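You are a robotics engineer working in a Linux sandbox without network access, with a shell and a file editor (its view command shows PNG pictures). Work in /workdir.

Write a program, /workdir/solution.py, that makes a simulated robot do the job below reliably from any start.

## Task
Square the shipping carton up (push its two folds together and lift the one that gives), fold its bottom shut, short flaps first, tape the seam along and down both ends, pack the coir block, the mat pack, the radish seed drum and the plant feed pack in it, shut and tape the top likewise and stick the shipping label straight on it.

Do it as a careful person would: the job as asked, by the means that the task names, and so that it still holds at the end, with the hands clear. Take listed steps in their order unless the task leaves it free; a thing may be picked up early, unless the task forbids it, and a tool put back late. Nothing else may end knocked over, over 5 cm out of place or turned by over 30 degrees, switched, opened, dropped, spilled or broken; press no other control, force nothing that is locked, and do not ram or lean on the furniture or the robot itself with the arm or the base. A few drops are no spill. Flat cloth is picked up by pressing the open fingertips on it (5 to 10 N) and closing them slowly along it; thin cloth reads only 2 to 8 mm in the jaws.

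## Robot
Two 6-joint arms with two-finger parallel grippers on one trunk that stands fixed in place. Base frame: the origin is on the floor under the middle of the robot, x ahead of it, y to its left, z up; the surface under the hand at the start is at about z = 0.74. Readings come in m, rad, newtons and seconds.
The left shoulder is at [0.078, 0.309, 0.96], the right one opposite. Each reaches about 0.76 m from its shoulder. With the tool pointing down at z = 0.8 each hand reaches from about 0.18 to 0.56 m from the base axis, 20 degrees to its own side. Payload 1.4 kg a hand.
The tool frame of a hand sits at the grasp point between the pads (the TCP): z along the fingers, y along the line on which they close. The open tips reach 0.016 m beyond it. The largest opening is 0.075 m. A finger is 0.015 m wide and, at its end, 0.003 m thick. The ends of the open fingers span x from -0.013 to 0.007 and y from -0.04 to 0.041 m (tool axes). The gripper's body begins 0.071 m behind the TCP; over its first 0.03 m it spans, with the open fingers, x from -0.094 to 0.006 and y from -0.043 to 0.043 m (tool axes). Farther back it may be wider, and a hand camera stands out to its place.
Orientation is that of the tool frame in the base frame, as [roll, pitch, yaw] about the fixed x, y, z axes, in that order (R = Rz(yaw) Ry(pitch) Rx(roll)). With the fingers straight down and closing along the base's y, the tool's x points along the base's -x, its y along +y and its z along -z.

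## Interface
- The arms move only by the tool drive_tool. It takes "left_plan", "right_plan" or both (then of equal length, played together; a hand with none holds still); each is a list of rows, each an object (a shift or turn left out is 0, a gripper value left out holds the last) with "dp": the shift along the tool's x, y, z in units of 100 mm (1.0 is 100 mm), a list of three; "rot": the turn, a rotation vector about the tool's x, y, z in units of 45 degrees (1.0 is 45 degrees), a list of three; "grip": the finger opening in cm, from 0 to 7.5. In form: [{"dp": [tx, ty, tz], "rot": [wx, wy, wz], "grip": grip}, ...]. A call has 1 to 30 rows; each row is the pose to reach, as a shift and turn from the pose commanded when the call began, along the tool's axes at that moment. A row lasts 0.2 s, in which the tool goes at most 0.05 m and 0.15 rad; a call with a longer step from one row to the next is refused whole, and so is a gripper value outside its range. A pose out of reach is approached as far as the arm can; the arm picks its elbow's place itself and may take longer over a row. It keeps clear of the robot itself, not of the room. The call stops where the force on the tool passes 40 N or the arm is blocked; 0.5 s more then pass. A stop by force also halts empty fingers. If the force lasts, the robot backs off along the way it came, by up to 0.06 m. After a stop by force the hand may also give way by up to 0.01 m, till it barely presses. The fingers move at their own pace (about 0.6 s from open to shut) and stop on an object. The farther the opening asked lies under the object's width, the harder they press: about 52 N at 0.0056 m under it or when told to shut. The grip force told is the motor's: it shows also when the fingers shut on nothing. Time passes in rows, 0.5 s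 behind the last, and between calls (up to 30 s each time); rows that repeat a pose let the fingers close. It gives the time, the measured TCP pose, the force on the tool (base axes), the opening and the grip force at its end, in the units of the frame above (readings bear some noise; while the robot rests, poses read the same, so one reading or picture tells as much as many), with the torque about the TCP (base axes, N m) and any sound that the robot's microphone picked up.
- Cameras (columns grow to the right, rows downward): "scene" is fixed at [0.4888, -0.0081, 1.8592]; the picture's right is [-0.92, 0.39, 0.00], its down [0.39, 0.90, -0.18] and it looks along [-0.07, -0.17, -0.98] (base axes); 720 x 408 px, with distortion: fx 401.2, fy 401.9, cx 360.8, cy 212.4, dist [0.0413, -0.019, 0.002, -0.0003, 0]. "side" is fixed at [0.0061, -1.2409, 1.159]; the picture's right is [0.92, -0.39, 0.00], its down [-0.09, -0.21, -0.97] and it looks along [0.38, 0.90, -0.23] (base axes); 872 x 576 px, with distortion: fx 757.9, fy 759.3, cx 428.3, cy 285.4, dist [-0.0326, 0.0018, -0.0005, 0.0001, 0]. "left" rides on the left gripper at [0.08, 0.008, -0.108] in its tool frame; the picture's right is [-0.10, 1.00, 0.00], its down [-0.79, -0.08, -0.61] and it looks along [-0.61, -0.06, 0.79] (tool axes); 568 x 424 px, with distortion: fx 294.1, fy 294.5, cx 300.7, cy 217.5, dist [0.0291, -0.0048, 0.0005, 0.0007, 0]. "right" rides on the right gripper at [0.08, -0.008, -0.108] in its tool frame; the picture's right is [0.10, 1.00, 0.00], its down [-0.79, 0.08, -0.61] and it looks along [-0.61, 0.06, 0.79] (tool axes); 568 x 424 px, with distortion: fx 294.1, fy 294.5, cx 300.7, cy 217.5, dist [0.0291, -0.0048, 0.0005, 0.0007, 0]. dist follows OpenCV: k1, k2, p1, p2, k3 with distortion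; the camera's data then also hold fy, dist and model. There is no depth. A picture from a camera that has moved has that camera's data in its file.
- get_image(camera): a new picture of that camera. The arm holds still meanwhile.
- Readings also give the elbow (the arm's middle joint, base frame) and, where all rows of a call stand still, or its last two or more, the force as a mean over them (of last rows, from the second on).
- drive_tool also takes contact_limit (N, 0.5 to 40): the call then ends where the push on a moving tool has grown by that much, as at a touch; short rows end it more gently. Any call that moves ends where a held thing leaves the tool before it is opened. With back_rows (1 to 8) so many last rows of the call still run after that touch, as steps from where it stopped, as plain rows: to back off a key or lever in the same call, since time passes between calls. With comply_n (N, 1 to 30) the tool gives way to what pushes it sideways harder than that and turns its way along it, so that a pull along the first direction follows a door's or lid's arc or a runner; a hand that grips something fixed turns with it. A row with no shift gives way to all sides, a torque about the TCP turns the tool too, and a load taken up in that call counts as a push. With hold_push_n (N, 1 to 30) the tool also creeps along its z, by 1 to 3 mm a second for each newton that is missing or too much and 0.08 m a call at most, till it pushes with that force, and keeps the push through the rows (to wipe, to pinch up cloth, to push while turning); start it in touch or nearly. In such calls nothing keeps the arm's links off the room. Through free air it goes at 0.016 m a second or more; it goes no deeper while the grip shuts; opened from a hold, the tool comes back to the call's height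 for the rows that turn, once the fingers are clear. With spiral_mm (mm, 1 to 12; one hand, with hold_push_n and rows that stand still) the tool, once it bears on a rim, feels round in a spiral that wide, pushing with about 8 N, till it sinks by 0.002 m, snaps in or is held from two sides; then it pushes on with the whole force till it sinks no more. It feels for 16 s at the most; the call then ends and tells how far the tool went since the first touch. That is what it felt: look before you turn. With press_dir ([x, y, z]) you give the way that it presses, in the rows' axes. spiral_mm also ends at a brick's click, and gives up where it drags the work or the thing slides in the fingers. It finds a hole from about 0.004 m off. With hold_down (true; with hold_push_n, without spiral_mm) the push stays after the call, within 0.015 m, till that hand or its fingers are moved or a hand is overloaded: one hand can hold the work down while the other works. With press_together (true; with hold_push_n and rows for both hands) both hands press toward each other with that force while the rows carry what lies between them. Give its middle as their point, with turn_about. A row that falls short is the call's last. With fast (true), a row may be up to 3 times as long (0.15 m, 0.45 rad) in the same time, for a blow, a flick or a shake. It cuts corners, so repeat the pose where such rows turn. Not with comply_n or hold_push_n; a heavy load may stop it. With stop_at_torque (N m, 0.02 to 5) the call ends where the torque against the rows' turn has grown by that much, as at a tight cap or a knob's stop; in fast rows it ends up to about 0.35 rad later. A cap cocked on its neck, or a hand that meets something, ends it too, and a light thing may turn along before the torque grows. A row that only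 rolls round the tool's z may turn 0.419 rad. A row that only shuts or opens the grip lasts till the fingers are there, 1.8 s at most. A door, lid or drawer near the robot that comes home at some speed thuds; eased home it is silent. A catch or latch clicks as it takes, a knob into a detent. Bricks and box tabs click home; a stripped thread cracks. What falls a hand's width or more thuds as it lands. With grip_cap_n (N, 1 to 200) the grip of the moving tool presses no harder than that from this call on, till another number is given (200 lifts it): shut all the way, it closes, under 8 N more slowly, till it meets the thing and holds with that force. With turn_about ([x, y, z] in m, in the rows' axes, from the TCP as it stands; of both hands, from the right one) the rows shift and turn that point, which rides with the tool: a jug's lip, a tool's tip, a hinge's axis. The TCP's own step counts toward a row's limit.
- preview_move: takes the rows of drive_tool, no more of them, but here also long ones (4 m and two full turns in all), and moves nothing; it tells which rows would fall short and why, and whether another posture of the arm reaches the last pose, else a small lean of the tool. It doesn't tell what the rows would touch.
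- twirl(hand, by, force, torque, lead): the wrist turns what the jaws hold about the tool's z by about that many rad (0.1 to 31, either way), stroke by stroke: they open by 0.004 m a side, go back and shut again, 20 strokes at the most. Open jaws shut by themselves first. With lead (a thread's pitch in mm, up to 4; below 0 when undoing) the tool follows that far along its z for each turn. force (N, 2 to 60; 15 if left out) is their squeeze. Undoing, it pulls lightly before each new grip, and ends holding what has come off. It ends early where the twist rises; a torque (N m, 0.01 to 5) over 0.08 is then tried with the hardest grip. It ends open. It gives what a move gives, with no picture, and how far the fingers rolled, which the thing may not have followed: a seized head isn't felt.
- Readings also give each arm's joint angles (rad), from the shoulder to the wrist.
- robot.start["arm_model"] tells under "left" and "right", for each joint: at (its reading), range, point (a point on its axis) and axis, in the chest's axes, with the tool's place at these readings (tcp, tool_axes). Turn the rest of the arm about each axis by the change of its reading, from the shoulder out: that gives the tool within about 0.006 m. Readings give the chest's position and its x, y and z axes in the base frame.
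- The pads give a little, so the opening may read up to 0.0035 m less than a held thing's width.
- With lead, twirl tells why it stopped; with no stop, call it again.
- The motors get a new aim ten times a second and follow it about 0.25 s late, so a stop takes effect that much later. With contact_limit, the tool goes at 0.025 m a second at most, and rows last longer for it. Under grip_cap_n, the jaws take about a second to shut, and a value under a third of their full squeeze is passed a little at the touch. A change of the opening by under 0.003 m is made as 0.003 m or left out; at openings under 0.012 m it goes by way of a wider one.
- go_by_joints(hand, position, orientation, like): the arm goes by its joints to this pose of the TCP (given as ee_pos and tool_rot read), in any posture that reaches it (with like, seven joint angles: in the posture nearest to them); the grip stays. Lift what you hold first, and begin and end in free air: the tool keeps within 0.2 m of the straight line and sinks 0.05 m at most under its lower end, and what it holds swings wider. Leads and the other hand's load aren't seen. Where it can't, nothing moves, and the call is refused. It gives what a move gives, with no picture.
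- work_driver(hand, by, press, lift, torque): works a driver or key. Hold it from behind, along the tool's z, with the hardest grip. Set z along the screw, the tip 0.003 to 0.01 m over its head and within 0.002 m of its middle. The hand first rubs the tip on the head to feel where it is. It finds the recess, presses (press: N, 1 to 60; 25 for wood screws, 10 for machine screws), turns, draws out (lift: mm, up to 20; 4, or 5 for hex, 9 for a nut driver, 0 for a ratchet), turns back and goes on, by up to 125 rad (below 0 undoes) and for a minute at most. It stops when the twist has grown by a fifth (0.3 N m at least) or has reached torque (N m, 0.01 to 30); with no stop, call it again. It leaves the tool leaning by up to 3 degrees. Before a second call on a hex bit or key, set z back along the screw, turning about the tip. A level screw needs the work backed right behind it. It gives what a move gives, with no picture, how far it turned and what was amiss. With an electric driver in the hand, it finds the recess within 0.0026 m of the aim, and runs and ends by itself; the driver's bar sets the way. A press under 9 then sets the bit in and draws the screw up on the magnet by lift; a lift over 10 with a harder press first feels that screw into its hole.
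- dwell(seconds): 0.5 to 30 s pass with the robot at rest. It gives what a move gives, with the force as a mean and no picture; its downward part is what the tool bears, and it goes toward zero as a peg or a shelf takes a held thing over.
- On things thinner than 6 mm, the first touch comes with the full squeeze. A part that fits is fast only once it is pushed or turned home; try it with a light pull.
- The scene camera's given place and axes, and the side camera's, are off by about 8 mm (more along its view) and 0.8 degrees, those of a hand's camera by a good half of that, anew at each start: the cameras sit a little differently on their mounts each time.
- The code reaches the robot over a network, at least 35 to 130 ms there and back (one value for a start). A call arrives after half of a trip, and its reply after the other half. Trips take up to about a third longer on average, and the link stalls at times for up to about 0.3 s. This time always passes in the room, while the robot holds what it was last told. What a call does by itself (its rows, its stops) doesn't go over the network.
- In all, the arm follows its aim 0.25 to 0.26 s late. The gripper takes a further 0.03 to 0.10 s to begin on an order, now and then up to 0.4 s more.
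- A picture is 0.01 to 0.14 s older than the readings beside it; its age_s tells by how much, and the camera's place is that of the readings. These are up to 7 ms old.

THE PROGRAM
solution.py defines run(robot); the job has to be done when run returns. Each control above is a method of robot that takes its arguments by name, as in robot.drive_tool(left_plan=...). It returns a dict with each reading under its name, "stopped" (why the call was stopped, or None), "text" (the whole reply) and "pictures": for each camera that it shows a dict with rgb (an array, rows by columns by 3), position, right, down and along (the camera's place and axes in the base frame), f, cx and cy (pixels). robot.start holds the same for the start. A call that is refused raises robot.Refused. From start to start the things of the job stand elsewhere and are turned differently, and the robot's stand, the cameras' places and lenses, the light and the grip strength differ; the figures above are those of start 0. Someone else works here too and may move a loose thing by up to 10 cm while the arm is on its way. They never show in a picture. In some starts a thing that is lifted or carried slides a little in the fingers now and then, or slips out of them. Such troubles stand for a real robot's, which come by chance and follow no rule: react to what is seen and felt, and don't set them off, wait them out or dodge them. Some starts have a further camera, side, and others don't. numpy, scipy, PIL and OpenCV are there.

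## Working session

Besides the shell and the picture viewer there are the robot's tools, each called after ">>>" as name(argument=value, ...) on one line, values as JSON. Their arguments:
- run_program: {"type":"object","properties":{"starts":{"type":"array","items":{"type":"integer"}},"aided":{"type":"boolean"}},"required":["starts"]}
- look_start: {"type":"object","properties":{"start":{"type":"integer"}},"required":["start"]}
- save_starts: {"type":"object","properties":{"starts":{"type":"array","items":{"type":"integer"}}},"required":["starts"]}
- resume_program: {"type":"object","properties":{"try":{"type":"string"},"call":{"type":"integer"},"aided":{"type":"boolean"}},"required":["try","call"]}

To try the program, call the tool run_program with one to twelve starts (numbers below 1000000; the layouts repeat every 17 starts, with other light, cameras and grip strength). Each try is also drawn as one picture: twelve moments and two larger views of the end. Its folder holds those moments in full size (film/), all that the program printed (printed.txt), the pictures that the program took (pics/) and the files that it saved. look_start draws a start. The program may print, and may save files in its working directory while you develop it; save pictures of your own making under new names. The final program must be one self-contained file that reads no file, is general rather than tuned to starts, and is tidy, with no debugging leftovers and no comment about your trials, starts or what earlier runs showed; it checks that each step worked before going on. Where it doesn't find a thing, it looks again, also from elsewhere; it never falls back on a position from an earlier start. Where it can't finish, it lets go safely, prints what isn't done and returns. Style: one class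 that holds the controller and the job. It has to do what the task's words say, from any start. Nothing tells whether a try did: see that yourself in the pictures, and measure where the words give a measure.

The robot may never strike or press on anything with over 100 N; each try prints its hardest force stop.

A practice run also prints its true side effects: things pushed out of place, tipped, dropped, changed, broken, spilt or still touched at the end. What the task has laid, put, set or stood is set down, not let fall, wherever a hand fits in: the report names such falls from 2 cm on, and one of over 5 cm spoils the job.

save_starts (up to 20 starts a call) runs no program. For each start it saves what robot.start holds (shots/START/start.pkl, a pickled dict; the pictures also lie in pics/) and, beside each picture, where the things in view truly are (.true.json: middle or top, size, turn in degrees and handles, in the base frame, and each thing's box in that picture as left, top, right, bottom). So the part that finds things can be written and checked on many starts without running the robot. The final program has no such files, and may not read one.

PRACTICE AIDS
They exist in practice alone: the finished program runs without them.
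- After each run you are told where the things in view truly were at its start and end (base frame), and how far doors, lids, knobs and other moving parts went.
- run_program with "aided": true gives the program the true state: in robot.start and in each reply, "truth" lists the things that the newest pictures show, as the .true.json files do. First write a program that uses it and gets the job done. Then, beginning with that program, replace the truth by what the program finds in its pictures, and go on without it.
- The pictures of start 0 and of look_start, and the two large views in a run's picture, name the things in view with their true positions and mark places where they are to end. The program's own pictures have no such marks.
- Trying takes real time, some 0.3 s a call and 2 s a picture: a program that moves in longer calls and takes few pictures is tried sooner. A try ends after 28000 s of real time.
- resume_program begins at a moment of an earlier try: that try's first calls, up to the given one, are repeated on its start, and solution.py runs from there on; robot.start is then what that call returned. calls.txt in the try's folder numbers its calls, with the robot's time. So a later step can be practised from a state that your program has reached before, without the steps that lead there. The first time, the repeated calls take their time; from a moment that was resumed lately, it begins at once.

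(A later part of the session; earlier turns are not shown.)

```bash
cd /workdir; export OMP_NUM_THREADS=1; cat > b.py <<'E'
from off import *
import re
for r in sys.argv[1:]:
    L=open(f'runs/{r}/log.txt').read(); ms=marks(r); print(r)
    for m in re.finditer(r'>> moving the coir block aside\n   (steer|relocate) (.*)\n(?:.*\n)*?== (\d+)',L):
        n=int(m[3]); a=mark(r,ms[ms.index(n)-1]); b=mark(r,n); f=arm_foot('left')
        def t(x): return f"d{1000*norm((x.p-f)[:2]):.0f} az{heading(x.p-f):.0f} a{wrap(heading(x.R[:,0])-heading(x.p-f)-90,180):.0f}"
        plan=''
        if m[1]=='steer':
            g=re.search(r'(\[.*\]) (\S+)',m[2]); plan=t(Record(p=vec(*eval(g[1])),R=rot(Z,float(g[2]))))+' gap'+m[2].split()[2]
        print(' ',n,m[1][:5],'est',t(a.things['coir block']),'true',t(true_thing(a.T,'coir block')),'| plan',plan,'| got',t(true_thing(b.T,'coir block')))
    print({k:(np.round(x.p[:2],2).tolist(),round(heading(x.R[:,0]))) for k,x in a.things.items() if k in('feeder','leaflet')},a.table.p,heading(a.table.R[:,0]))
E
python3 b.py 098_start74 098_start40 098_start57 097_start40
```

```text
098_start74
  175 steer est d726 az-11 a-9 true d721 az-10 a-9 | plan d719 az-0 a13 gap0.022 | got d702 az-1 a14
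  194 steer est d707 az-1 a15 true d702 az-1 a14 | plan d687 az4 a28 gap0.009 | got d674 az4 a27
  213 steer est d679 az4 a28 true d674 az4 a27 | plan d702 az-1 a14 gap0.016 | got d694 az-0 a15
  232 steer est d698 az-0 a17 true d694 az-0 a15 | plan d711 az-5 a3 gap0.01 | got d700 az-5 a6
  251 steer est d705 az-5 a7 true d700 az-5 a6 | plan d693 az-0 a18 gap0.008 | got d684 az-0 a17
  271 steer est d688 az-0 a19 true d684 az-0 a17 | plan d706 az-11 a5 gap0.005 | got d690 az-10 a6
  290 steer est d693 az-10 a6 true d690 az-10 a6 | plan d694 az-15 a-8 gap0.01 | got d685 az-15 a-4
  310 steer est d688 az-15 a-4 true d685 az-15 a-4 | plan d668 az-4 a25 gap0.0 | got d657 az-4 a24
  329 steer est d659 az-4 a24 true d657 az-4 a24 | plan d678 az-9 a10 gap0.006 | got d671 az-8 a11
{'leaflet': ([0.77, -0.15], 14), 'feeder': ([0.51, 0.24], 9)} [ 0.691 -0.05   0.741] 9.12715609242398
098_start40
  143 steer est d728 az-11 a-8 true d721 az-10 a-9 | plan d722 az-1 a10 gap0.02 | got d705 az-1 a10
  162 steer est d713 az-1 a7 true d705 az-1 a10 | plan d700 az4 a21 gap0.014 | got d682 az4 a21
  181 steer est d690 az3 a20 true d682 az4 a21 | plan d705 az-2 a6 gap0.011 | got d691 az-1 a8
  200 steer est d699 az-2 a6 true d691 az-1 a8 | plan d687 az3 a20 gap0.003 | got d672 az3 a20
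  219 steer est d681 az3 a21 true d672 az3 a20 | plan d696 az-2 a7 gap0.002 | got d682 az-1 a9
  239 steer est d690 az-2 a7 true d682 az-1 a9 | plan d648 az8 a35 gap0.0 | got d634 az5 a25
  258 steer est d643 az5 a25 true d634 az5 a25 | plan d592 az11 a47 gap-0.003 | got d582 az11 a50
{'leaflet': ([0.77, -0.15], 13), 'feeder': ([0.52, 0.24], 8)} [ 0.693 -0.056  0.735] 9.189453733684255
098_start57
  143 steer est d722 az-11 a-8 true d721 az-10 a-9 | plan d711 az-0 a17 gap0.022 | got d697 az0 a16
  162 steer est d698 az0 a16 true d697 az0 a16 | plan d708 az-5 a2 gap0.01 | got d701 az-4 a5
  181 steer est d702 az-4 a3 true d701 az-4 a5 | plan d693 az0 a18 gap0.009 | got d685 az1 a16
  201 steer est d687 az1 a14 true d685 az1 a16 | plan d626 az10 a46 gap-0.007 | got d601 az11 a47
  222 reloc est d602 az11 a46 true d601 az11 a47 | plan  | got d375 az15 a-89
{'leaflet': ([0.78, -0.14], 15), 'feeder': ([0.51, 0.24], 9)} [ 0.687 -0.051  0.747] 9.515026445879458
097_start40
{'leaflet': ([0.78, -0.14], 15), 'feeder': ([0.51, 0.24], 9)} [ 0.687 -0.051  0.747] 9.515026445879458
```

```bash
cd /workdir; export OMP_NUM_THREADS=1; cat > c.py <<'E'
from off import *
f=arm_foot('left')
def t(x): return f"d{1000*norm((x.p-f)[:2]):.0f} a{wrap(heading(x.R[:,0])-heading(x.p-f)-90,180):.0f}"
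for r,n in (('098_start74',175),('098_start74',194),('098_start40',162),('098_start57',143),('098_start74',310)):
    s=mark(r,n); s.rehearsal=None; print(r,n,t(s.things['coir block']))
    for tilt in (72,66,60,54,48,42):
        o=[]
        for steps in (14,10,7):
            try: b=s.steering('coir block','left',1,tilt,steps); o.append(f'{t(b.place)} c{b.cost:.0f} g{1000*b.gap:.0f} |')
            except Trouble: o.append('- |')
        if o!=['- |']*3: print('  ',tilt,*o)
    for h in SIDE:
        try: b=s.pinch(h,'coir block'); print('   pinch',h,round(b.cost,1),round(b.room,2),round(b.gap,3))
        except Trouble: pass
E
python3 c.py
```

```text
098_start74 175 d707 a15
   pinch left 38.5 0.06 -0.016
098_start74 194 d679 a28
   pinch left 6.3 0.07 0.012
098_start40 162 d690 a20
   72 d633 a46 c72 g-13 | d647 a41 c73 g-13 | d664 a34 c70 g-7 |
   pinch left 11.1 0.06 0.025
098_start57 143 d698 a16
   72 d634 a46 c72 g-13 | d660 a37 c67 g-5 | d676 a31 c64 g1 |
   pinch left 12.5 0.04 0.011
098_start74 310 d659 a24
   72 d610 a46 c93 g-31 | d610 a46 c93 g-31 | d630 a39 c79 g-20 |
   66 d610 a46 c91 g-30 | d610 a46 c91 g-30 | d630 a39 c78 g-19 |
   60 d610 a46 c90 g-29 | d610 a46 c90 g-29 | d630 a39 c78 g-19 |
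   pinch left 5.3 0.09 0.027
```

```bash
cd /workdir; export OMP_NUM_THREADS=1; cat > c.py <<'E'
from off import *
import re
rows=[]
for d in sorted(glob.glob('runs/08[78]_*')+glob.glob('runs/09[4-8]_*')):
    r=d[5:]
    try: L=open(d+'/log.txt').read()
    except: continue
    ms=marks(r)
    for m in re.finditer(r'>> moving the (.*) aside\n   relocate (\w+) \[.*\] \S+ (\S+) (\S+)\n((?:.*\n)*?)== (\d+)',L):
        if float(m[3])<3.5 and 'TROUBLE' not in m[5]: continue
        n=int(m[6])
        if ms.index(n)==0: continue
        a=mark(r,ms[ms.index(n)-1]); g=a.things[m[1]]; f=arm_foot(m[2]); tr=re.search('TROUBLE (.{30})',m[5])
        rows.append(f"{m[1][:4]} d{1000*norm((g.p-f)[:2]):.0f} a{wrap(heading(g.R[:,0])-heading(g.p-f)-90,180):.0f} L{int(r[9:])%17} c{float(m[3]):.1f} g{1000*float(m[4]):.0f} {tr[1][-18:] if tr else 'ok'}")
print(' | '.join(sorted(rows)))
E
python3 c.py
```

```text
coir d304 a15 L11 c0.0 g65 ck is not where it | coir d411 a42 L0 c4.7 g9 ok | coir d415 a43 L0 c4.8 g9 ok | coir d457 a-26 L14 c0.0 g20 ck is not where it | coir d478 a25 L11 c0.0 g59 ck is not where it | coir d553 a41 L16 c0.4 g15 ck is not in the f | coir d607 a73 L4 c3.6 g7 ok | coir d642 a77 L4 c1.4 g17 ck is not where it | coir d656 a-5 L1 c8.9 g16 ck is not in the f | coir d660 a-6 L1 c8.8 g16 ck is not in the f | coir d661 a-6 L1 c8.9 g15 ck is not in the f | coir d661 a-7 L1 c8.8 g16 ut short: stopped  | mat  d252 a-46 L2 c0.0 g27 ut short: stopped  | mat  d533 a-29 L1 c0.7 g12  has moved relocat | mat  d542 a57 L1 c3.8 g9  is not in the fin | mat  d542 a58 L1 c3.9 g9 ut short: stopped  | plan d538 a50 L8 c0.2 g30 ut short: stopped  | plan d539 a50 L8 c0.2 g29 ed pack has moved  | plan d540 a49 L8 c0.2 g29 ut short: stopped  | plan d640 a0 L6 c1.0 g34 ut short: stopped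  | plan d640 a0 L6 c1.0 g34 ut short: stopped  | plan d654 a-49 L10 c3.0 g17 ed pack has moved  | plan d671 a-77 L6 c1.6 g20 ut short: stopped  | plan d714 a-62 L15 c7.6 g8 ok | plan d715 a-62 L15 c8.2 g7 ok | plan d715 a28 L15 c7.5 g7 nd cannot reach th | plan d716 a-60 L15 c7.8 g8 ok | plan d723 a26 L15 c10.6 g5 ok | radi d454 a20 L6 c0.0 g30 ut short: stopped  | radi d629 a-50 L10 c1.0 g29 eed drum has moved | radi d694 a-19 L15 c2.3 g16 d cannot reach tha | radi d694 a-49 L15 c2.3 g17 eed drum has moved | radi d719 a13 L1 c8.0 g10 nd cannot reach th | radi d721 a-41 L1 c6.7 g10 nd cannot reach th | radi d722 a71 L1 c8.9 g10 nd cannot reach th | radi d730 a13 L1 c11.2 g11 eed drum is not in | radi d732 a71 L1 c11.5 g13 ok | radi d733 a-41 L1 c10.6 g14 ok | radi d739 a-14 L1 c17.1 g-4 nd cannot reach th | radi d740 a-44 L1 c17.0 g-4 nd cannot reach th | radi d749 a-13 L1 c32.7 g-16 eed drum is not in | radi d750 a-44 L1 c29.4 g-14 eed drum is not in
```

```bash
cd /workdir; for d in runs/08[78]_* runs/09[4-8]_*; do awk -v d=$d '/^>>/{t=$0} /^ *[0-9]+ [0-9]+s/{pp=p;p=$0} /^TROUBLE/&&t~/moving|packing/&&/cut short|not in the fingers/{print substr(d,6), substr(t,4,16), substr($0,30,42), "|", substr(p,1,64)}' $d/log.txt 2>/dev/null; done | sed 's/ short: //; s/stopped *: *//' | cut -c1-150
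```

```text
087_start5 packing the mat   stopped in row 7 (left hand): the held th |  462 829s L 505,312,998 e0,0,0 r0 F-1,0,-1 g24 [103,-108,-200 t9
087_start5 packing the plan  stopped in row 6 (right hand): the held t |  594 1050s R 615,-244,839 e0,0,0 r0 F0,0,0 g16 [-9,1,-53 t0]
087_start8 moving the plant  stopped in row 6 (left hand): the held th |  86 177s L 537,52,851 e0,0,0 r0 F0,-1,-1 g19 [5,2,-59 t0]
088_start17 packing the mat   stopped in row 6 (right hand): the held t |  466 930s R 284,73,826 e0,0,0 r0 F0,0,-1 g31 [14,1,-52 t0]
088_start17 packing the coir  in the fingers pack:1916 pick:1803 grasp: |  524 1033s L 371,184,776 e-4,1,-2 r1 F-4,2,2 g0
088_start29 packing the coir  in the fingers pack:1916 pick:1803 grasp: |  467 884s L 324,429,789 e-9,10,12 r4 F-1,-1,24 g41
088_start35 moving the mat p n the fingers relocate:1880 pick:1803 gras |  87 170s R 584,-167,759 e1,1,1 r1 F-8,-2,2 g59
094_start18 moving the coir   in the fingers relocate:1883 pick:1806 gr |  108 203s L 699,126,767 e0,0,0 r0 F1,0,0 g75
094_start42 moving the plant  stopped in row 7 (left hand): the held th |  110 236s L 532,305,854 e0,0,0 r0 F2,-1,0 g15 [-95,35,-66 t10]
094_start42 packing the mat   stopped in row 6 (left hand): the held th |  561 1102s L 424,409,903 e0,0,0 r0 F0,0,0 g26 [20,-43,-138 t0]
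097_start18 moving the coir   in the fingers relocate:1905 pick:1814 gr |  110 203s L 698,128,764 e2,-1,4 r1 F1,-2,2 g75
097_start35 moving the mat p  stopped in row 5 (right hand): the held t |  88 174s R 577,-168,798 e0,0,0 r0 F-4,-1,-1 g28 [3,2,-40 t0]
097_start36 moving the mat p  stopped in row 6 (left hand): the held th |  128 295s L 280,182,824 e0,0,0 r0 F0,-1,-1 g28 [3,-2,-62 t0]
097_start40 moving the plant  stopped in row 6 (right hand): the held t |  108 215s R 719,-169,821 e0,0,0 r0 F1,0,0 g7 [8,-5,-46 t0]
097_start40 moving the plant  stopped in row 3 (right hand): the force  |  214 429s R 680,-324,754 e0,0,0 r0 F-5,1,1 g70
097_start40 moving the plant  stopped in row 1 (right hand): the held t |  286 570s R 692,-319,823 e0,0,0 r0 F2,0,0 g22 [-5,13,-46 t0]
097_start50 moving the coir   in the fingers relocate:1905 pick:1814 gr |  130 262s L 606,202,750 e4,0,-15 r1 F-2,1,2 g74
097_start50 packing the plan  stopped in row 6 (right hand): the held t |  591 1108s R 425,-379,836 e0,0,0 r0 F1,0,0 g17 [-1,3,-57 t0]
098_start52 moving the coir   in the fingers relocate:1919 pick:1828 gr |  111 219s L 692,124,765 e2,-4,4 r1 F0,0,3 g75
098_start52 moving the radis is not in the fingers relocate:1919 pick:1 |  222 467s R 730,-86,765 e-5,-4,-8 r1 F-3,-1,2 g75
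098_start52 moving the radis is not in the fingers relocate:1919 pick:1 |  272 575s R 760,-56,802 e9,3,24 r2 F-8,-3,12 g75
098_start52 moving the radis is not in the fingers relocate:1919 pick:1 |  322 685s R 758,-56,802 e7,3,24 r2 F-11,-4,12 g74
098_start52 moving the radis  stopped in row 19 (right hand): the arm w |  353 755s R 681,-485,898 e0,0,0 r0 F10,-3,5 g49 [7,0,-17 t26]
098_start52 moving the radis  stopped in row 15 (right hand): the arm w |  364 774s R 535,-126,845 e0,0,0 r0 F6,-2,2 g49 [6,1,-10 t85]
098_start52 moving the radis  right hand out of reach, approached as fa |  378 790s R 718,-93,817 e0,0,0 r0 F12,3,-3 g49 [5,-4,-14 t21]
098_start52 moving the radis  right hand out of reach, approached as fa |  392 806s R 751,-97,794 e0,0,0 r0 F17,3,-3 g49 [4,-5,-13 t9]
098_start52 moving the radis  stopped in row 6 (right hand): the arm wa |  404 821s R 798,-208,825 e0,0,0 r0 F6,0,0 g49 [10,-3,-13 t6]
098_start69 moving the coir   stopped in row 5 (left hand): the held th |  107 212s L 694,132,800 e0,0,0 r0 F0,0,0 g42 [-5,5,-33 t0]
098_start74 moving the radis  stopped in row 6 (right hand): the held t |  87 174s R 517,-323,842 e0,0,0 r0 F-1,0,0 g28 [2,0,-56 t0]
```

```bash
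cd /workdir; export OMP_NUM_THREADS=1; for r in 094_start18 097_start18 098_start52 098_start69; do echo $r $(grep -A1 ">> moving the coir" runs/$r/log.txt | grep -v "^>>\|^--" | cut -c1-70); done; python3 - <<'E'
from ed import *
put('steering','''
    def steering(self, name, hand, sense, tilt, steps):
        """Poses in which the straight edge of one finger pushes one of the goods along, curving toward the arm as its reach allows."""
        good, foot = self.things[name], arm_foot(hand)

        def poses(place, yaw, behind=0.0, up=0.0):
            R = leaning(yaw - 90 * sense, tilt, yaw - (63 + tilt) * sense)
            edge = place + rot(Z, yaw) @ vec(-good.size[0] / 2 - behind, (up - 0.018) * sense, 0.02 + up)
            return edge - R @ vec(0.007, -0.0375 * sense, 0.016), R

        def first_in_reach(place, yaw):
            return yaw[np.minimum(true_inverse(*poses(place, yaw), hand, self.arms[hand].error)[1], 0.045).argmax()]

        inward = heading(good.p - foot) + 125 * sense
        faces = inward - sense * np.arange(sense * (inward - heading(good.R[:, 0])) % symmetry(good), 180, symmetry(good))
        places, yaws = [good.p], [first_in_reach(good.p, faces)]
        while len(yaws) < steps and cos(yaws[-1] - heading(foot - places[-1])) < cos(45):
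            places.append(places[-1] + 0.01 * rot(Z, yaws[-1])[:, 0])
            yaws.append(first_in_reach(places[-1], yaws[-1] + sense * np.linspace(3.2, 0, 9)))
        p, R = map(np.array, zip(poses(places[0], yaws[0], 0.01, 0.04), poses(places[0], yaws[0], 0.01), *map(poses, places, yaws),
                                 poses(places[-1], yaws[-1], 0.015, 0.04)))
        free = self.free_room(np.array(places) + 0.01 * Z, (name,))[3:].min(initial=1) - good.size[0] / 2
        best = self.rate(hand, p[None], R[None], 0.075, 20 * max(1 - free / 0.02, 0) ** 2, ("table",), (name, "arm"), ample=0.02, spare=0.04)[0]
        return changed(best, cost=best.cost + norm(places[-1] - foot) / 0.012, place=changed(good, p=places[-1], R=rot(Z, yaws[-1])))
''')
sub('''range(0, 360, 15 if is_round(good) else 90 if size[0] - size[1] < 0.004 else 180), range(-20, 71, 5),
                                            (0,) if is_round(good) else range(-30, 31, 10), range''','''range(0, 360, symmetry(good)), range(-20, 71, 5), (0,) if is_round(good) else range(-30, 31, 10),
                                            range''')
E
grep -n "def is_round" -A4 src/*.py
```

```text
094_start18 relocate left [0.5, 0.525, 0.738] 11.536 8.854 0.015 swing [41] [20] 0.314 0.031 relocate left [0.5, 0.525, 0.738] 5.547 2.941 0.009
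097_start18 relocate left [0.5, 0.525, 0.737] 11.478 8.798 0.016 steer 71.274 0.133 0.011 [0.654, 0.085, 0.737] -149.208 relocate left [0.5, 0.525, 0.737] 4.362 1.656 0.025
098_start52 relocate left [0.5, 0.525, 0.737] 11.53 8.923 0.016 steer 66.727 0.102 0.01 [0.654, 0.085, 0.737] -147.868 relocate left [0.5, 0.525, 0.737] 4.322 1.681 0.026
098_start69 relocate left [0.5, 0.525, 0.742] 11.525 8.795 0.016 steer 67.377 0.038 -0.007 [0.667, 0.103, 0.742] -153.103 relocate left [0.5, 0.525, 0.742] 4.401 1.656 0.024
src/25_looks.py:62:def is_round(good):
src/25_looks.py-63-    return "drum" in good.kind and good.size[0] == good.size[1]
src/25_looks.py-64-
src/25_looks.py-65-
src/25_looks.py-66-def relative_tints(view, z):
```

```bash
cd /workdir; export OMP_NUM_THREADS=1; python3 - <<'E'
from ed import *
sub('''    return "drum" in good.kind and good.size[0] == good.size[1]
''','''    return "drum" in good.kind and good.size[0] == good.size[1]


def symmetry(good):
    """The step of the turns after which one of the goods looks the same."""
    return 15 if is_round(good) else 90 if good.size[0] - good.size[1] < 0.004 else 180
''')
sub("(0,) if is_round(good) else range(-30, 31, 10),\n","(0,) if is_round(good) else range(-24, 25, 8),\n")
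sub('''        good = self.things[name]
        size, near = good.size, self.nearer_hand(good.p)
        outward = (good.p - arm_foot(near)) * (1, 1, 0)
        if size[0] > 0.07 and norm(outward) > 0.68 - 0.015 * self.tries[f"moving the {name} aside"] and abs(unit(outward) @ good.R[:, 0]) < cos(50):
            return self.steer(name, near)
''','''        good, size = self.things[name], self.things[name].size
''')
sub('''    def steer(self, name, hand):
        """Brings an oblong nearer that lies too far off and too crosswise to be pinched."""
''','''    def steer(self, name):
        """Pushes one of the goods nearer."""
        hand = self.nearer_hand(self.things[name].p)
''')
sub('''    def steering(self''','''    def too_far(self, name):
        """Whether one of the goods lies too far off for a sure pinch."""
        place = self.things[name].p
        bearable = 4.5 + 0.4 * self.tries[f"pushing the {name} nearer"] - self.tries[f"moving the {name} aside"]
        with suppress(Trouble):
            return self.reach_to(place) > 0.62 and self.pinch(self.nearer_hand(place), name).cost > bearable
        return True

    def steering(self''')
sub("if norm((good.p - arm_foot(self.nearer_hand(good.p)))[:2]) > 0.6}","if self.reach_to(good.p) > 0.6}")
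sub('''        return "left" if point[1] > 0 else "right"
''','''        return "left" if point[1] > 0 else "right"

    def reach_to(self, point):
        return norm((point - arm_foot(self.nearer_hand(point)))[:2])
''')
sub('''                return f"moving the {name} aside", self.relocate, name
''','''                if self.too_far(name):
                    return f"pushing the {name} nearer", self.steer, name
                return f"moving the {name} aside", self.relocate, name
''')
sub("if self.tries[task] > 9:","if self.tries[task] > 15:")
E
cat > c.py <<'E'
from off import *
import off; off.QUIET=True
rng=np.random.default_rng(int(sys.argv[1]))
for r,name in (('098_start74','coir block'),('098_start40','coir block'),('098_start57','coir block'),('098_start52','coir block'),('098_start69','coir block'),('098_start52','radish seed drum'),('098_start69','radish seed drum'),('097_start18','radish seed drum'),('098_start66','plant feed pack'),('098_start100','plant feed pack'),('098_start117','plant feed pack')):
    import re
    L=open(f'runs/{r}/log.txt').read(); n=int(re.findall(r'== (\d+)',L[:L.index('>> moving the '+name)])[-1])
    s=mark(r,n); s.rehearsal=None; h=s.nearer_hand(s.things[name].p); f=arm_foot(h); o=[]
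    def t(x): return f"{1000*norm((x.p-f)[:2]):.0f}/{wrap(heading(x.R[:,0])-heading(x.p-f)-90,180):.0f}"
    o.append(t(s.things[name]))
    for k in range(15):
        if not s.too_far(name): break
        s.tries[f'pushing the {name} nearer']+=1
        try: b=cheapest(lambda c:s.steering(name,h,*c),product((1,-1),(81,77,72,66,60,54),(14,10,7)))
        except Trouble: o.append('X'); continue
        s.things[name]=changed(b.place,p=b.place.p+(unit(f-b.place.p)*0.007+rng.normal(0,0.002,3))*(1,1,0),R=rot(Z,rng.normal(0,1.5))@b.place.R); o.append(t(s.things[name])+f'g{1000*b.gap:.0f}c{b.cost-norm(b.place.p-f)/.012:.0f}')
    try: o.append(f'pinch {s.pinch(h,name).cost:.1f}')
    except Trouble: pass
    print(r[9:],name[:4],*o)
E
time python3 c.py 0
```

```text
74 coir 726/-9 713/13g22c0 686/26g15c0 699/12g18c0 670/23g5c3 681/14g6c3 639/36g0c6 pinch 2.9
40 coir 728/-8 718/9g20c0 674/27g20c0 621/48g14c1 pinch 1.5
57 coir 722/-8 703/19g22c0 708/6g16c0 691/19g12c1 702/3g6c3 686/17g9c2 693/2g2c5 677/15g6c3 610/48g0c6 pinch 1.3
52 coir 656/-5 641/-18g21c2 pinch 4.5
69 coir 661/-7 644/-23g20c2 pinch 4.4
52 radi 719/13 676/-29g14c1 pinch 1.9
69 radi 722/71 682/-31g12c1 pinch 1.9
18 radi 721/-41 692/-21g23c0 pinch 2.1
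66 plan 714/-62 730/16g-36c47 732/3g-32c52 692/27g-35c46 pinch 4.1
100 plan 715/-62 733/11g-36c47 733/-2g-25c50 716/9g-30c40 713/-4g12c1 688/29g6c3 pinch 3.6
117 plan 716/-60 735/13g-41c55 736/-1g-31c49 729/-1g-28c35 698/27g-8c12 pinch 5.3
real	0m10.851s
user	0m10.616s
sys	0m0.169s
```

```bash
cd /workdir; export OMP_NUM_THREADS=1; python3 - <<'E'
from ed import *
put('too_far','')
sub("return changed(best, cost=best.cost + norm(places[-1] - foot) / 0.012, place=","return changed(best, risk=best.cost, cost=best.cost + norm(places[-1] - foot) / 0.012, hand=hand,\n                       place=")
put('steer','''
    def plan_push(self, name):
        """How to push one of the goods nearer, if it lies too far off for a sure pinch and pushing promises better."""
        hand, pinching = self.nearer_hand(self.things[name].p), 30
        with suppress(Trouble):
            pinching = self.pinch(hand, name).cost + self.tries[f"moving the {name} aside"] - 0.3 * self.tries[f"pushing the {name} nearer"]
        with suppress(Trouble):
            if self.reach_to(self.things[name].p) > 0.62 and pinching > 3.5:
                best = cheapest(lambda choice: self.steering(name, hand, *choice), product((1, -1), (81, 77, 72, 66, 60, 54), (14, 10, 7)))
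                log('   steer', pinching, best.risk, best.room, best.gap, best.place.p, heading(best.place.R[:, 0]))
                return best if best.risk < pinching else None
        return None

    def push_nearer(self, name, push):
        self.make_way(OTHER[push.hand], push.balls)
        self.travel(**{push.hand: push.ways[0]._replace(grip=0.075)})
        self.confirm(name, push.hand)
        self.missed = name
        self.move(0.04, **{push.hand: push.ways})
        self.things[name] = push.place
''')
sub('''                if self.too_far(name):
                    return f"pushing the {name} nearer", self.steer, name
''','''                if push := self.plan_push(name):
                    return f"pushing the {name} nearer", self.push_nearer, name, push
''')
t=open('c.py').read()
t=t.replace("if not s.too_far(name): break","if not (b:=s.plan_push(name)): break").replace("        try: b=cheapest(lambda c:s.steering(name,h,*c),product((1,-1),(81,77,72,66,60,54),(14,10,7)))\n        except Trouble: o.append('X'); continue\n","")
open('c.py','w').write(t)
E
python3 c.py 1; python3 c.py 2 | head -5
```

```text
74 coir 726/-9 713/11g22c0 691/25g17c0 705/11g22c0 679/26g10c1 694/11g14c0 670/27g2c5 680/13g8c2 616/42g0c6 pinch 1.6
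40 coir 728/-8 715/11g20c0 691/22g13c1 699/6g14c1 680/20g2c5 689/4g2c5 645/32g2c5 pinch 3.2
57 coir 722/-8 706/17g22c0 677/28g8c2 693/14g14c1 663/28g-0c6 677/14g6c3 608/46g-2c7 pinch 1.4
52 coir 656/-5 640/-21g21c2 651/-7g16c0 631/-21g24c7 pinch 3.3
69 coir 661/-7 642/-24g20c2 pinch 3.4
52 radi 719/13 677/-31g14c1 pinch 1.9
69 radi 722/71 680/-28g12c1 pinch 1.9
18 radi 721/-41 697/-25g23c0 pinch 2.5
66 plan 714/-62 pinch 7.6
100 plan 715/-62 pinch 8.2
117 plan 716/-60 pinch 7.8
74 coir 726/-9 713/10g22c0 694/24g18c0 707/9g24c0 684/24g13c1 697/8g15c0 678/23g6c3 687/6g9c2 633/37g0c6 pinch 2.3
40 coir 728/-8 718/10g20c0 667/31g9c2 626/44g5c3 pinch 1.8
57 coir 722/-8 703/19g22c0 706/2g16c0 692/17g14c1 701/1g6c3 692/5g20c0 646/32g22c0 pinch 3.5
52 coir 656/-5 641/-19g21c2 647/-7g18c0 pinch 7.5
69 coir 661/-7 639/-20g20c2 647/-6g16c0 pinch 7.5
```

```bash
cd /workdir; export OMP_NUM_THREADS=1; python3 - <<'E'
from ed import *
sub("def steering(self, name, hand, sense, tilt, steps):","def steering(self, name, hand, risk, sense, tilt, steps):")
sub('''        return changed(best, risk=best.cost, cost=best.cost + norm(places[-1] - foot) / 0.012, hand=hand,
                       place=''','''        if best.cost > risk:
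            raise Trouble(f"there is no room to push the {name}")
        return changed(best, cost=best.cost + norm(places[-1] - foot) / 0.012, hand=hand, place=''')
sub('''                best = cheapest(lambda choice: self.steering(name, hand, *choice), product((1, -1), (81, 77, 72, 66, 60, 54), (14, 10, 7)))
                log('   steer', pinching, best.risk, best.room, best.gap, best.place.p, heading(best.place.R[:, 0]))
                return best if best.risk < pinching else None
''','''                return cheapest(lambda way: self.steering(name, hand, pinching, *way), product((1, -1), (81, 77, 72, 66, 60, 54), (14, 10, 7)))
''')
sub('''    def push_nearer(self, name, push):
''','''    def push_nearer(self, name, push):
        log('   steer', push.cost, push.room, push.gap, push.place.p, heading(push.place.R[:, 0]))
''')
E
python3 c.py 2 | head -5; ./mk -; time ./dry.py 1,6 2>&1 | tail -8 | cut -c1-200
```

```text
74 coir 726/-9 713/10g22c0 694/24g18c0 707/9g24c0 684/24g13c1 697/8g15c0 678/23g6c3 687/6g9c2 633/37g0c6 pinch 2.3
40 coir 728/-8 718/10g20c0 667/31g9c2 626/44g5c3 pinch 1.8
57 coir 722/-8 703/19g22c0 706/2g16c0 692/17g14c1 701/1g6c3 692/5g20c0 646/32g22c0 pinch 3.5
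52 coir 656/-5 641/-19g21c2 647/-7g18c0 pinch 7.5
69 coir 661/-7 639/-20g20c2 647/-6g16c0 pinch 7.5
The carton is packed, taped and labelled.
1 450 31 steps DONE real 175 cpu 175 clock 941.6
The carton is packed, taped and labelled.
6 442 29 steps DONE real 387 cpu 562 clock 906.2
real	9m22.984s
user	9m21.164s
sys	0m1.132s
```

```bash
cd /workdir; export OMP_NUM_THREADS=1; grep -E "^(>>|TROUBLE)|steer" /tmp/dry/6/log.txt | head -16 | cut -c1-100; ps aux --sort=-%cpu | head -3 | cut -c1-150; cat > b.py <<'E'
from off import *
import off; off.QUIET=True
s=mark('098_start52',103); s.rehearsal=None; name='coir block'; f=arm_foot('left')
def t(x): return f"{1000*norm((x.p-f)[:2]):.0f}/{heading(x.p-f):.0f}/{wrap(heading(x.R[:,0])-heading(x.p-f)-90,180):.0f}"
for k in range(3):
    print(t(s.things[name]))
    for sense in (1,-1):
        o=[]
        for tilt,steps in product((77,66,54,48),(10,7,5)):
            try: b=s.steering(name,'left',99,sense,tilt,steps); o.append(f'{tilt},{steps}:{t(b.place)}g{1000*b.gap:.0f}c{b.cost-norm(b.place.p-f)/.012:.0f}')
            except Trouble: pass
        if k!=1: print(' ',sense,*o)
    b=s.plan_push(name)
    if b: s.things[name]=changed(b.place,p=b.place.p+unit(f-b.place.p)*0.007*(1,1,0))
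E
python3 b.py
```

```text
>> moving the radish seed drum aside
>> moving the plant feed pack aside
>> pushing the coir block nearer
   steer 61.77 0.046 0.022 [0.77, 0.297, 0.747] 107.8
>> pushing the coir block nearer
   steer 62.796 0.046 0.022 [0.78, 0.238, 0.747] -90.6
>> pushing the coir block nearer
   steer 60.655 0.045 0.018 [0.752, 0.363, 0.747] 117.8
>> pushing the coir block nearer
   steer 61.483 0.041 0.006 [0.717, 0.412, 0.747] 135.4
>> moving the coir block aside
>> laying the tape gun ready
>> sliding the carton
>> squaring the carton
>> standing the carton bottom up at -90 degrees
>> folding the bottom's short flaps
USER       PID %CPU %MEM    VSZ   RSS TTY      STAT START   TIME COMMAND
root      8123  0.5  0.0      0     0 ?        I    01:02   4:50 [kdamond.0]
656/-15/-5
  1 77,10:651/-8/16g13c56 77,7:656/-10/9g13c38 77,5:658/-12/4g13c22 66,10:651/-8/16g19c56 66,7:656/-10/9g19c37 66,5:658/-12/4g19c21 54,10:651/-8/16g16c56 54,7:656/-10/9g20c37 54,5:658/-12/4g25c21 48,10:651/-8/16g12c57 48,7:656/-10/9g15c37 48,5:658/-12/4g20c21
  -1 77,10:634/-23/-26g-7c62 77,7:645/-21/-19g-7c13 77,5:650/-19/-15g-7c11 66,10:634/-23/-26g6c54 66,7:645/-21/-19g6c5 66,5:650/-19/-15g6c3 54,10:634/-23/-26g21c51 54,7:645/-21/-19g21c2 54,5:650/-19/-15g21c0 48,10:634/-23/-26g21c51 48,7:645/-21/-19g21c2 48,5:650/-19/-15g21c0
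638/-21/-19
646/-15/-5
  1 77,10:641/-7/16g8c33 77,7:646/-10/9g8c20 77,5:648/-12/4g8c9 66,10:641/-7/16g16c31 66,7:646/-10/9g16c18 66,5:648/-12/4g16c7 54,10:641/-7/16g24c31 54,7:646/-10/9g27c17 54,5:648/-12/4g31c7 48,10:641/-7/16g20c31 48,7:646/-10/9g22c17 48,5:648/-12/4g27c7
  -1 77,10:624/-23/-26g-7c94 77,7:635/-21/-19g-7c23 77,5:640/-19/-15g-7c11 66,10:624/-23/-26g6c85 66,7:635/-21/-19g6c15 66,5:640/-19/-15g6c3 54,10:624/-23/-26g25c83 54,7:635/-21/-19g25c12 54,5:640/-19/-15g25c0 48,10:624/-23/-26g28c83 48,7:635/-21/-19g28c12 48,5:640/-19/-15g28c0
```

```bash
cd /workdir; export OMP_NUM_THREADS=1; grep -n "^def lattice" -A4 src/*.py | cut -d- -f3-; python3 - <<'E'
from ed import *
sub('''        free = self.free_room(np.array(places) + 0.01 * Z, (name,))[3:].min(initial=1) - good.size[0] / 2
''','''        stages = [changed(good, p=place, R=rot(Z, yaw)) for place, yaw in zip(places, yaws)]
        free = self.free_room(np.array([lattice(solid(stage)[0], 3) for stage in stages]), (name,))[3:].min(initial=1)
''')
sub("hand=hand, place=changed(good, p=places[-1], R=rot(Z, yaws[-1])))","hand=hand, place=stages[-1])")
E
python3 c.py 2;  python3 c.py 3 | head -5
```

```text
src/20_vision.py:55:def lattice(box, count=2):
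    return box.centre + (np.column_stack(grid(*[np.linspace(-1, 1, count)] * 3)) * box.half) @ box.axes.T


def first_hits(eye, along, boxes, shrink=0.0004):
74 coir 726/-9 713/10g22c0 694/24g18c0 707/9g24c0 684/24g13c1 697/8g15c0 678/23g6c3 687/6g9c2 633/37g0c6 pinch 2.3
40 coir 728/-8 718/10g20c0 667/31g9c2 626/44g5c3 pinch 1.8
57 coir 722/-8 703/19g22c0 706/2g16c0 692/17g14c1 701/1g6c3 692/5g20c0 646/32g22c0 pinch 3.5
52 coir 656/-5 641/-19g21c9 647/-7g18c1 pinch 7.5
69 coir 661/-7 639/-20g20c9 647/-6g16c0 pinch 7.5
52 radi 719/13 676/-32g14c1 pinch 1.9
69 radi 722/71 683/-30g12c1 pinch 1.9
18 radi 721/-41 694/-23g23c0 pinch 2.5
66 plan 714/-62 pinch 7.6
100 plan 715/-62 pinch 8.2
117 plan 716/-60 pinch 7.8
74 coir 726/-9 716/13g22c0 680/27g12c1 693/11g17c0 668/25g4c4 683/12g10c2 620/43g0c6 pinch 1.8
40 coir 728/-8 715/10g20c0 668/30g12c1 622/48g9c2 pinch 1.5
57 coir 722/-8 699/14g22c0 702/-2g10c2 696/1g22c0 664/22g21c0 612/43g22c0 pinch 1.5
52 coir 656/-5 641/-18g21c9 644/-3g16c0 610/29g23c3 pinch 2.0
69 coir 661/-7 638/-21g20c9 pinch 3.5
```

```bash
cd /workdir; export OMP_NUM_THREADS=1; python3 - <<'E'
from ed import *
sub("20 * max(1 - free / 0.02, 0) ** 2","4 * max(1 - free / 0.015, 0) ** 2")
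E
python3 c.py 2 | head -8;  python3 c.py 3 | head -5
```

```text
74 coir 726/-9 713/10g22c0 694/24g18c0 707/9g24c0 684/24g13c1 697/8g15c0 678/23g6c3 687/6g9c2 633/37g0c6 pinch 2.3
40 coir 728/-8 718/10g20c0 667/31g9c2 626/44g5c3 pinch 1.8
57 coir 722/-8 703/19g22c0 706/2g16c0 692/17g14c1 701/1g6c3 692/5g20c0 646/32g22c0 pinch 3.5
52 coir 656/-5 610/-36g21c4 pinch 3.8
69 coir 661/-7 608/-39g20c3 pinch 3.9
52 radi 719/13 676/-32g14c1 pinch 1.9
69 radi 722/71 681/-29g12c1 pinch 1.9
18 radi 721/-41 693/-23g23c0 pinch 2.3
74 coir 726/-9 716/13g22c0 680/27g12c1 693/11g17c0 668/25g4c4 683/12g10c2 620/43g0c6 pinch 1.8
40 coir 728/-8 715/10g20c0 668/30g12c1 622/48g9c2 pinch 1.5
57 coir 722/-8 699/14g22c0 702/-2g10c2 696/1g22c0 664/22g21c0 605/46g22c0 pinch 1.3
52 coir 656/-5 610/-35g21c4 pinch 3.9
69 coir 661/-7 607/-36g20c3 pinch 3.9
```

```bash
cd /workdir; ./mk -; cp -r src old/src099
```

```text
(no output)
```

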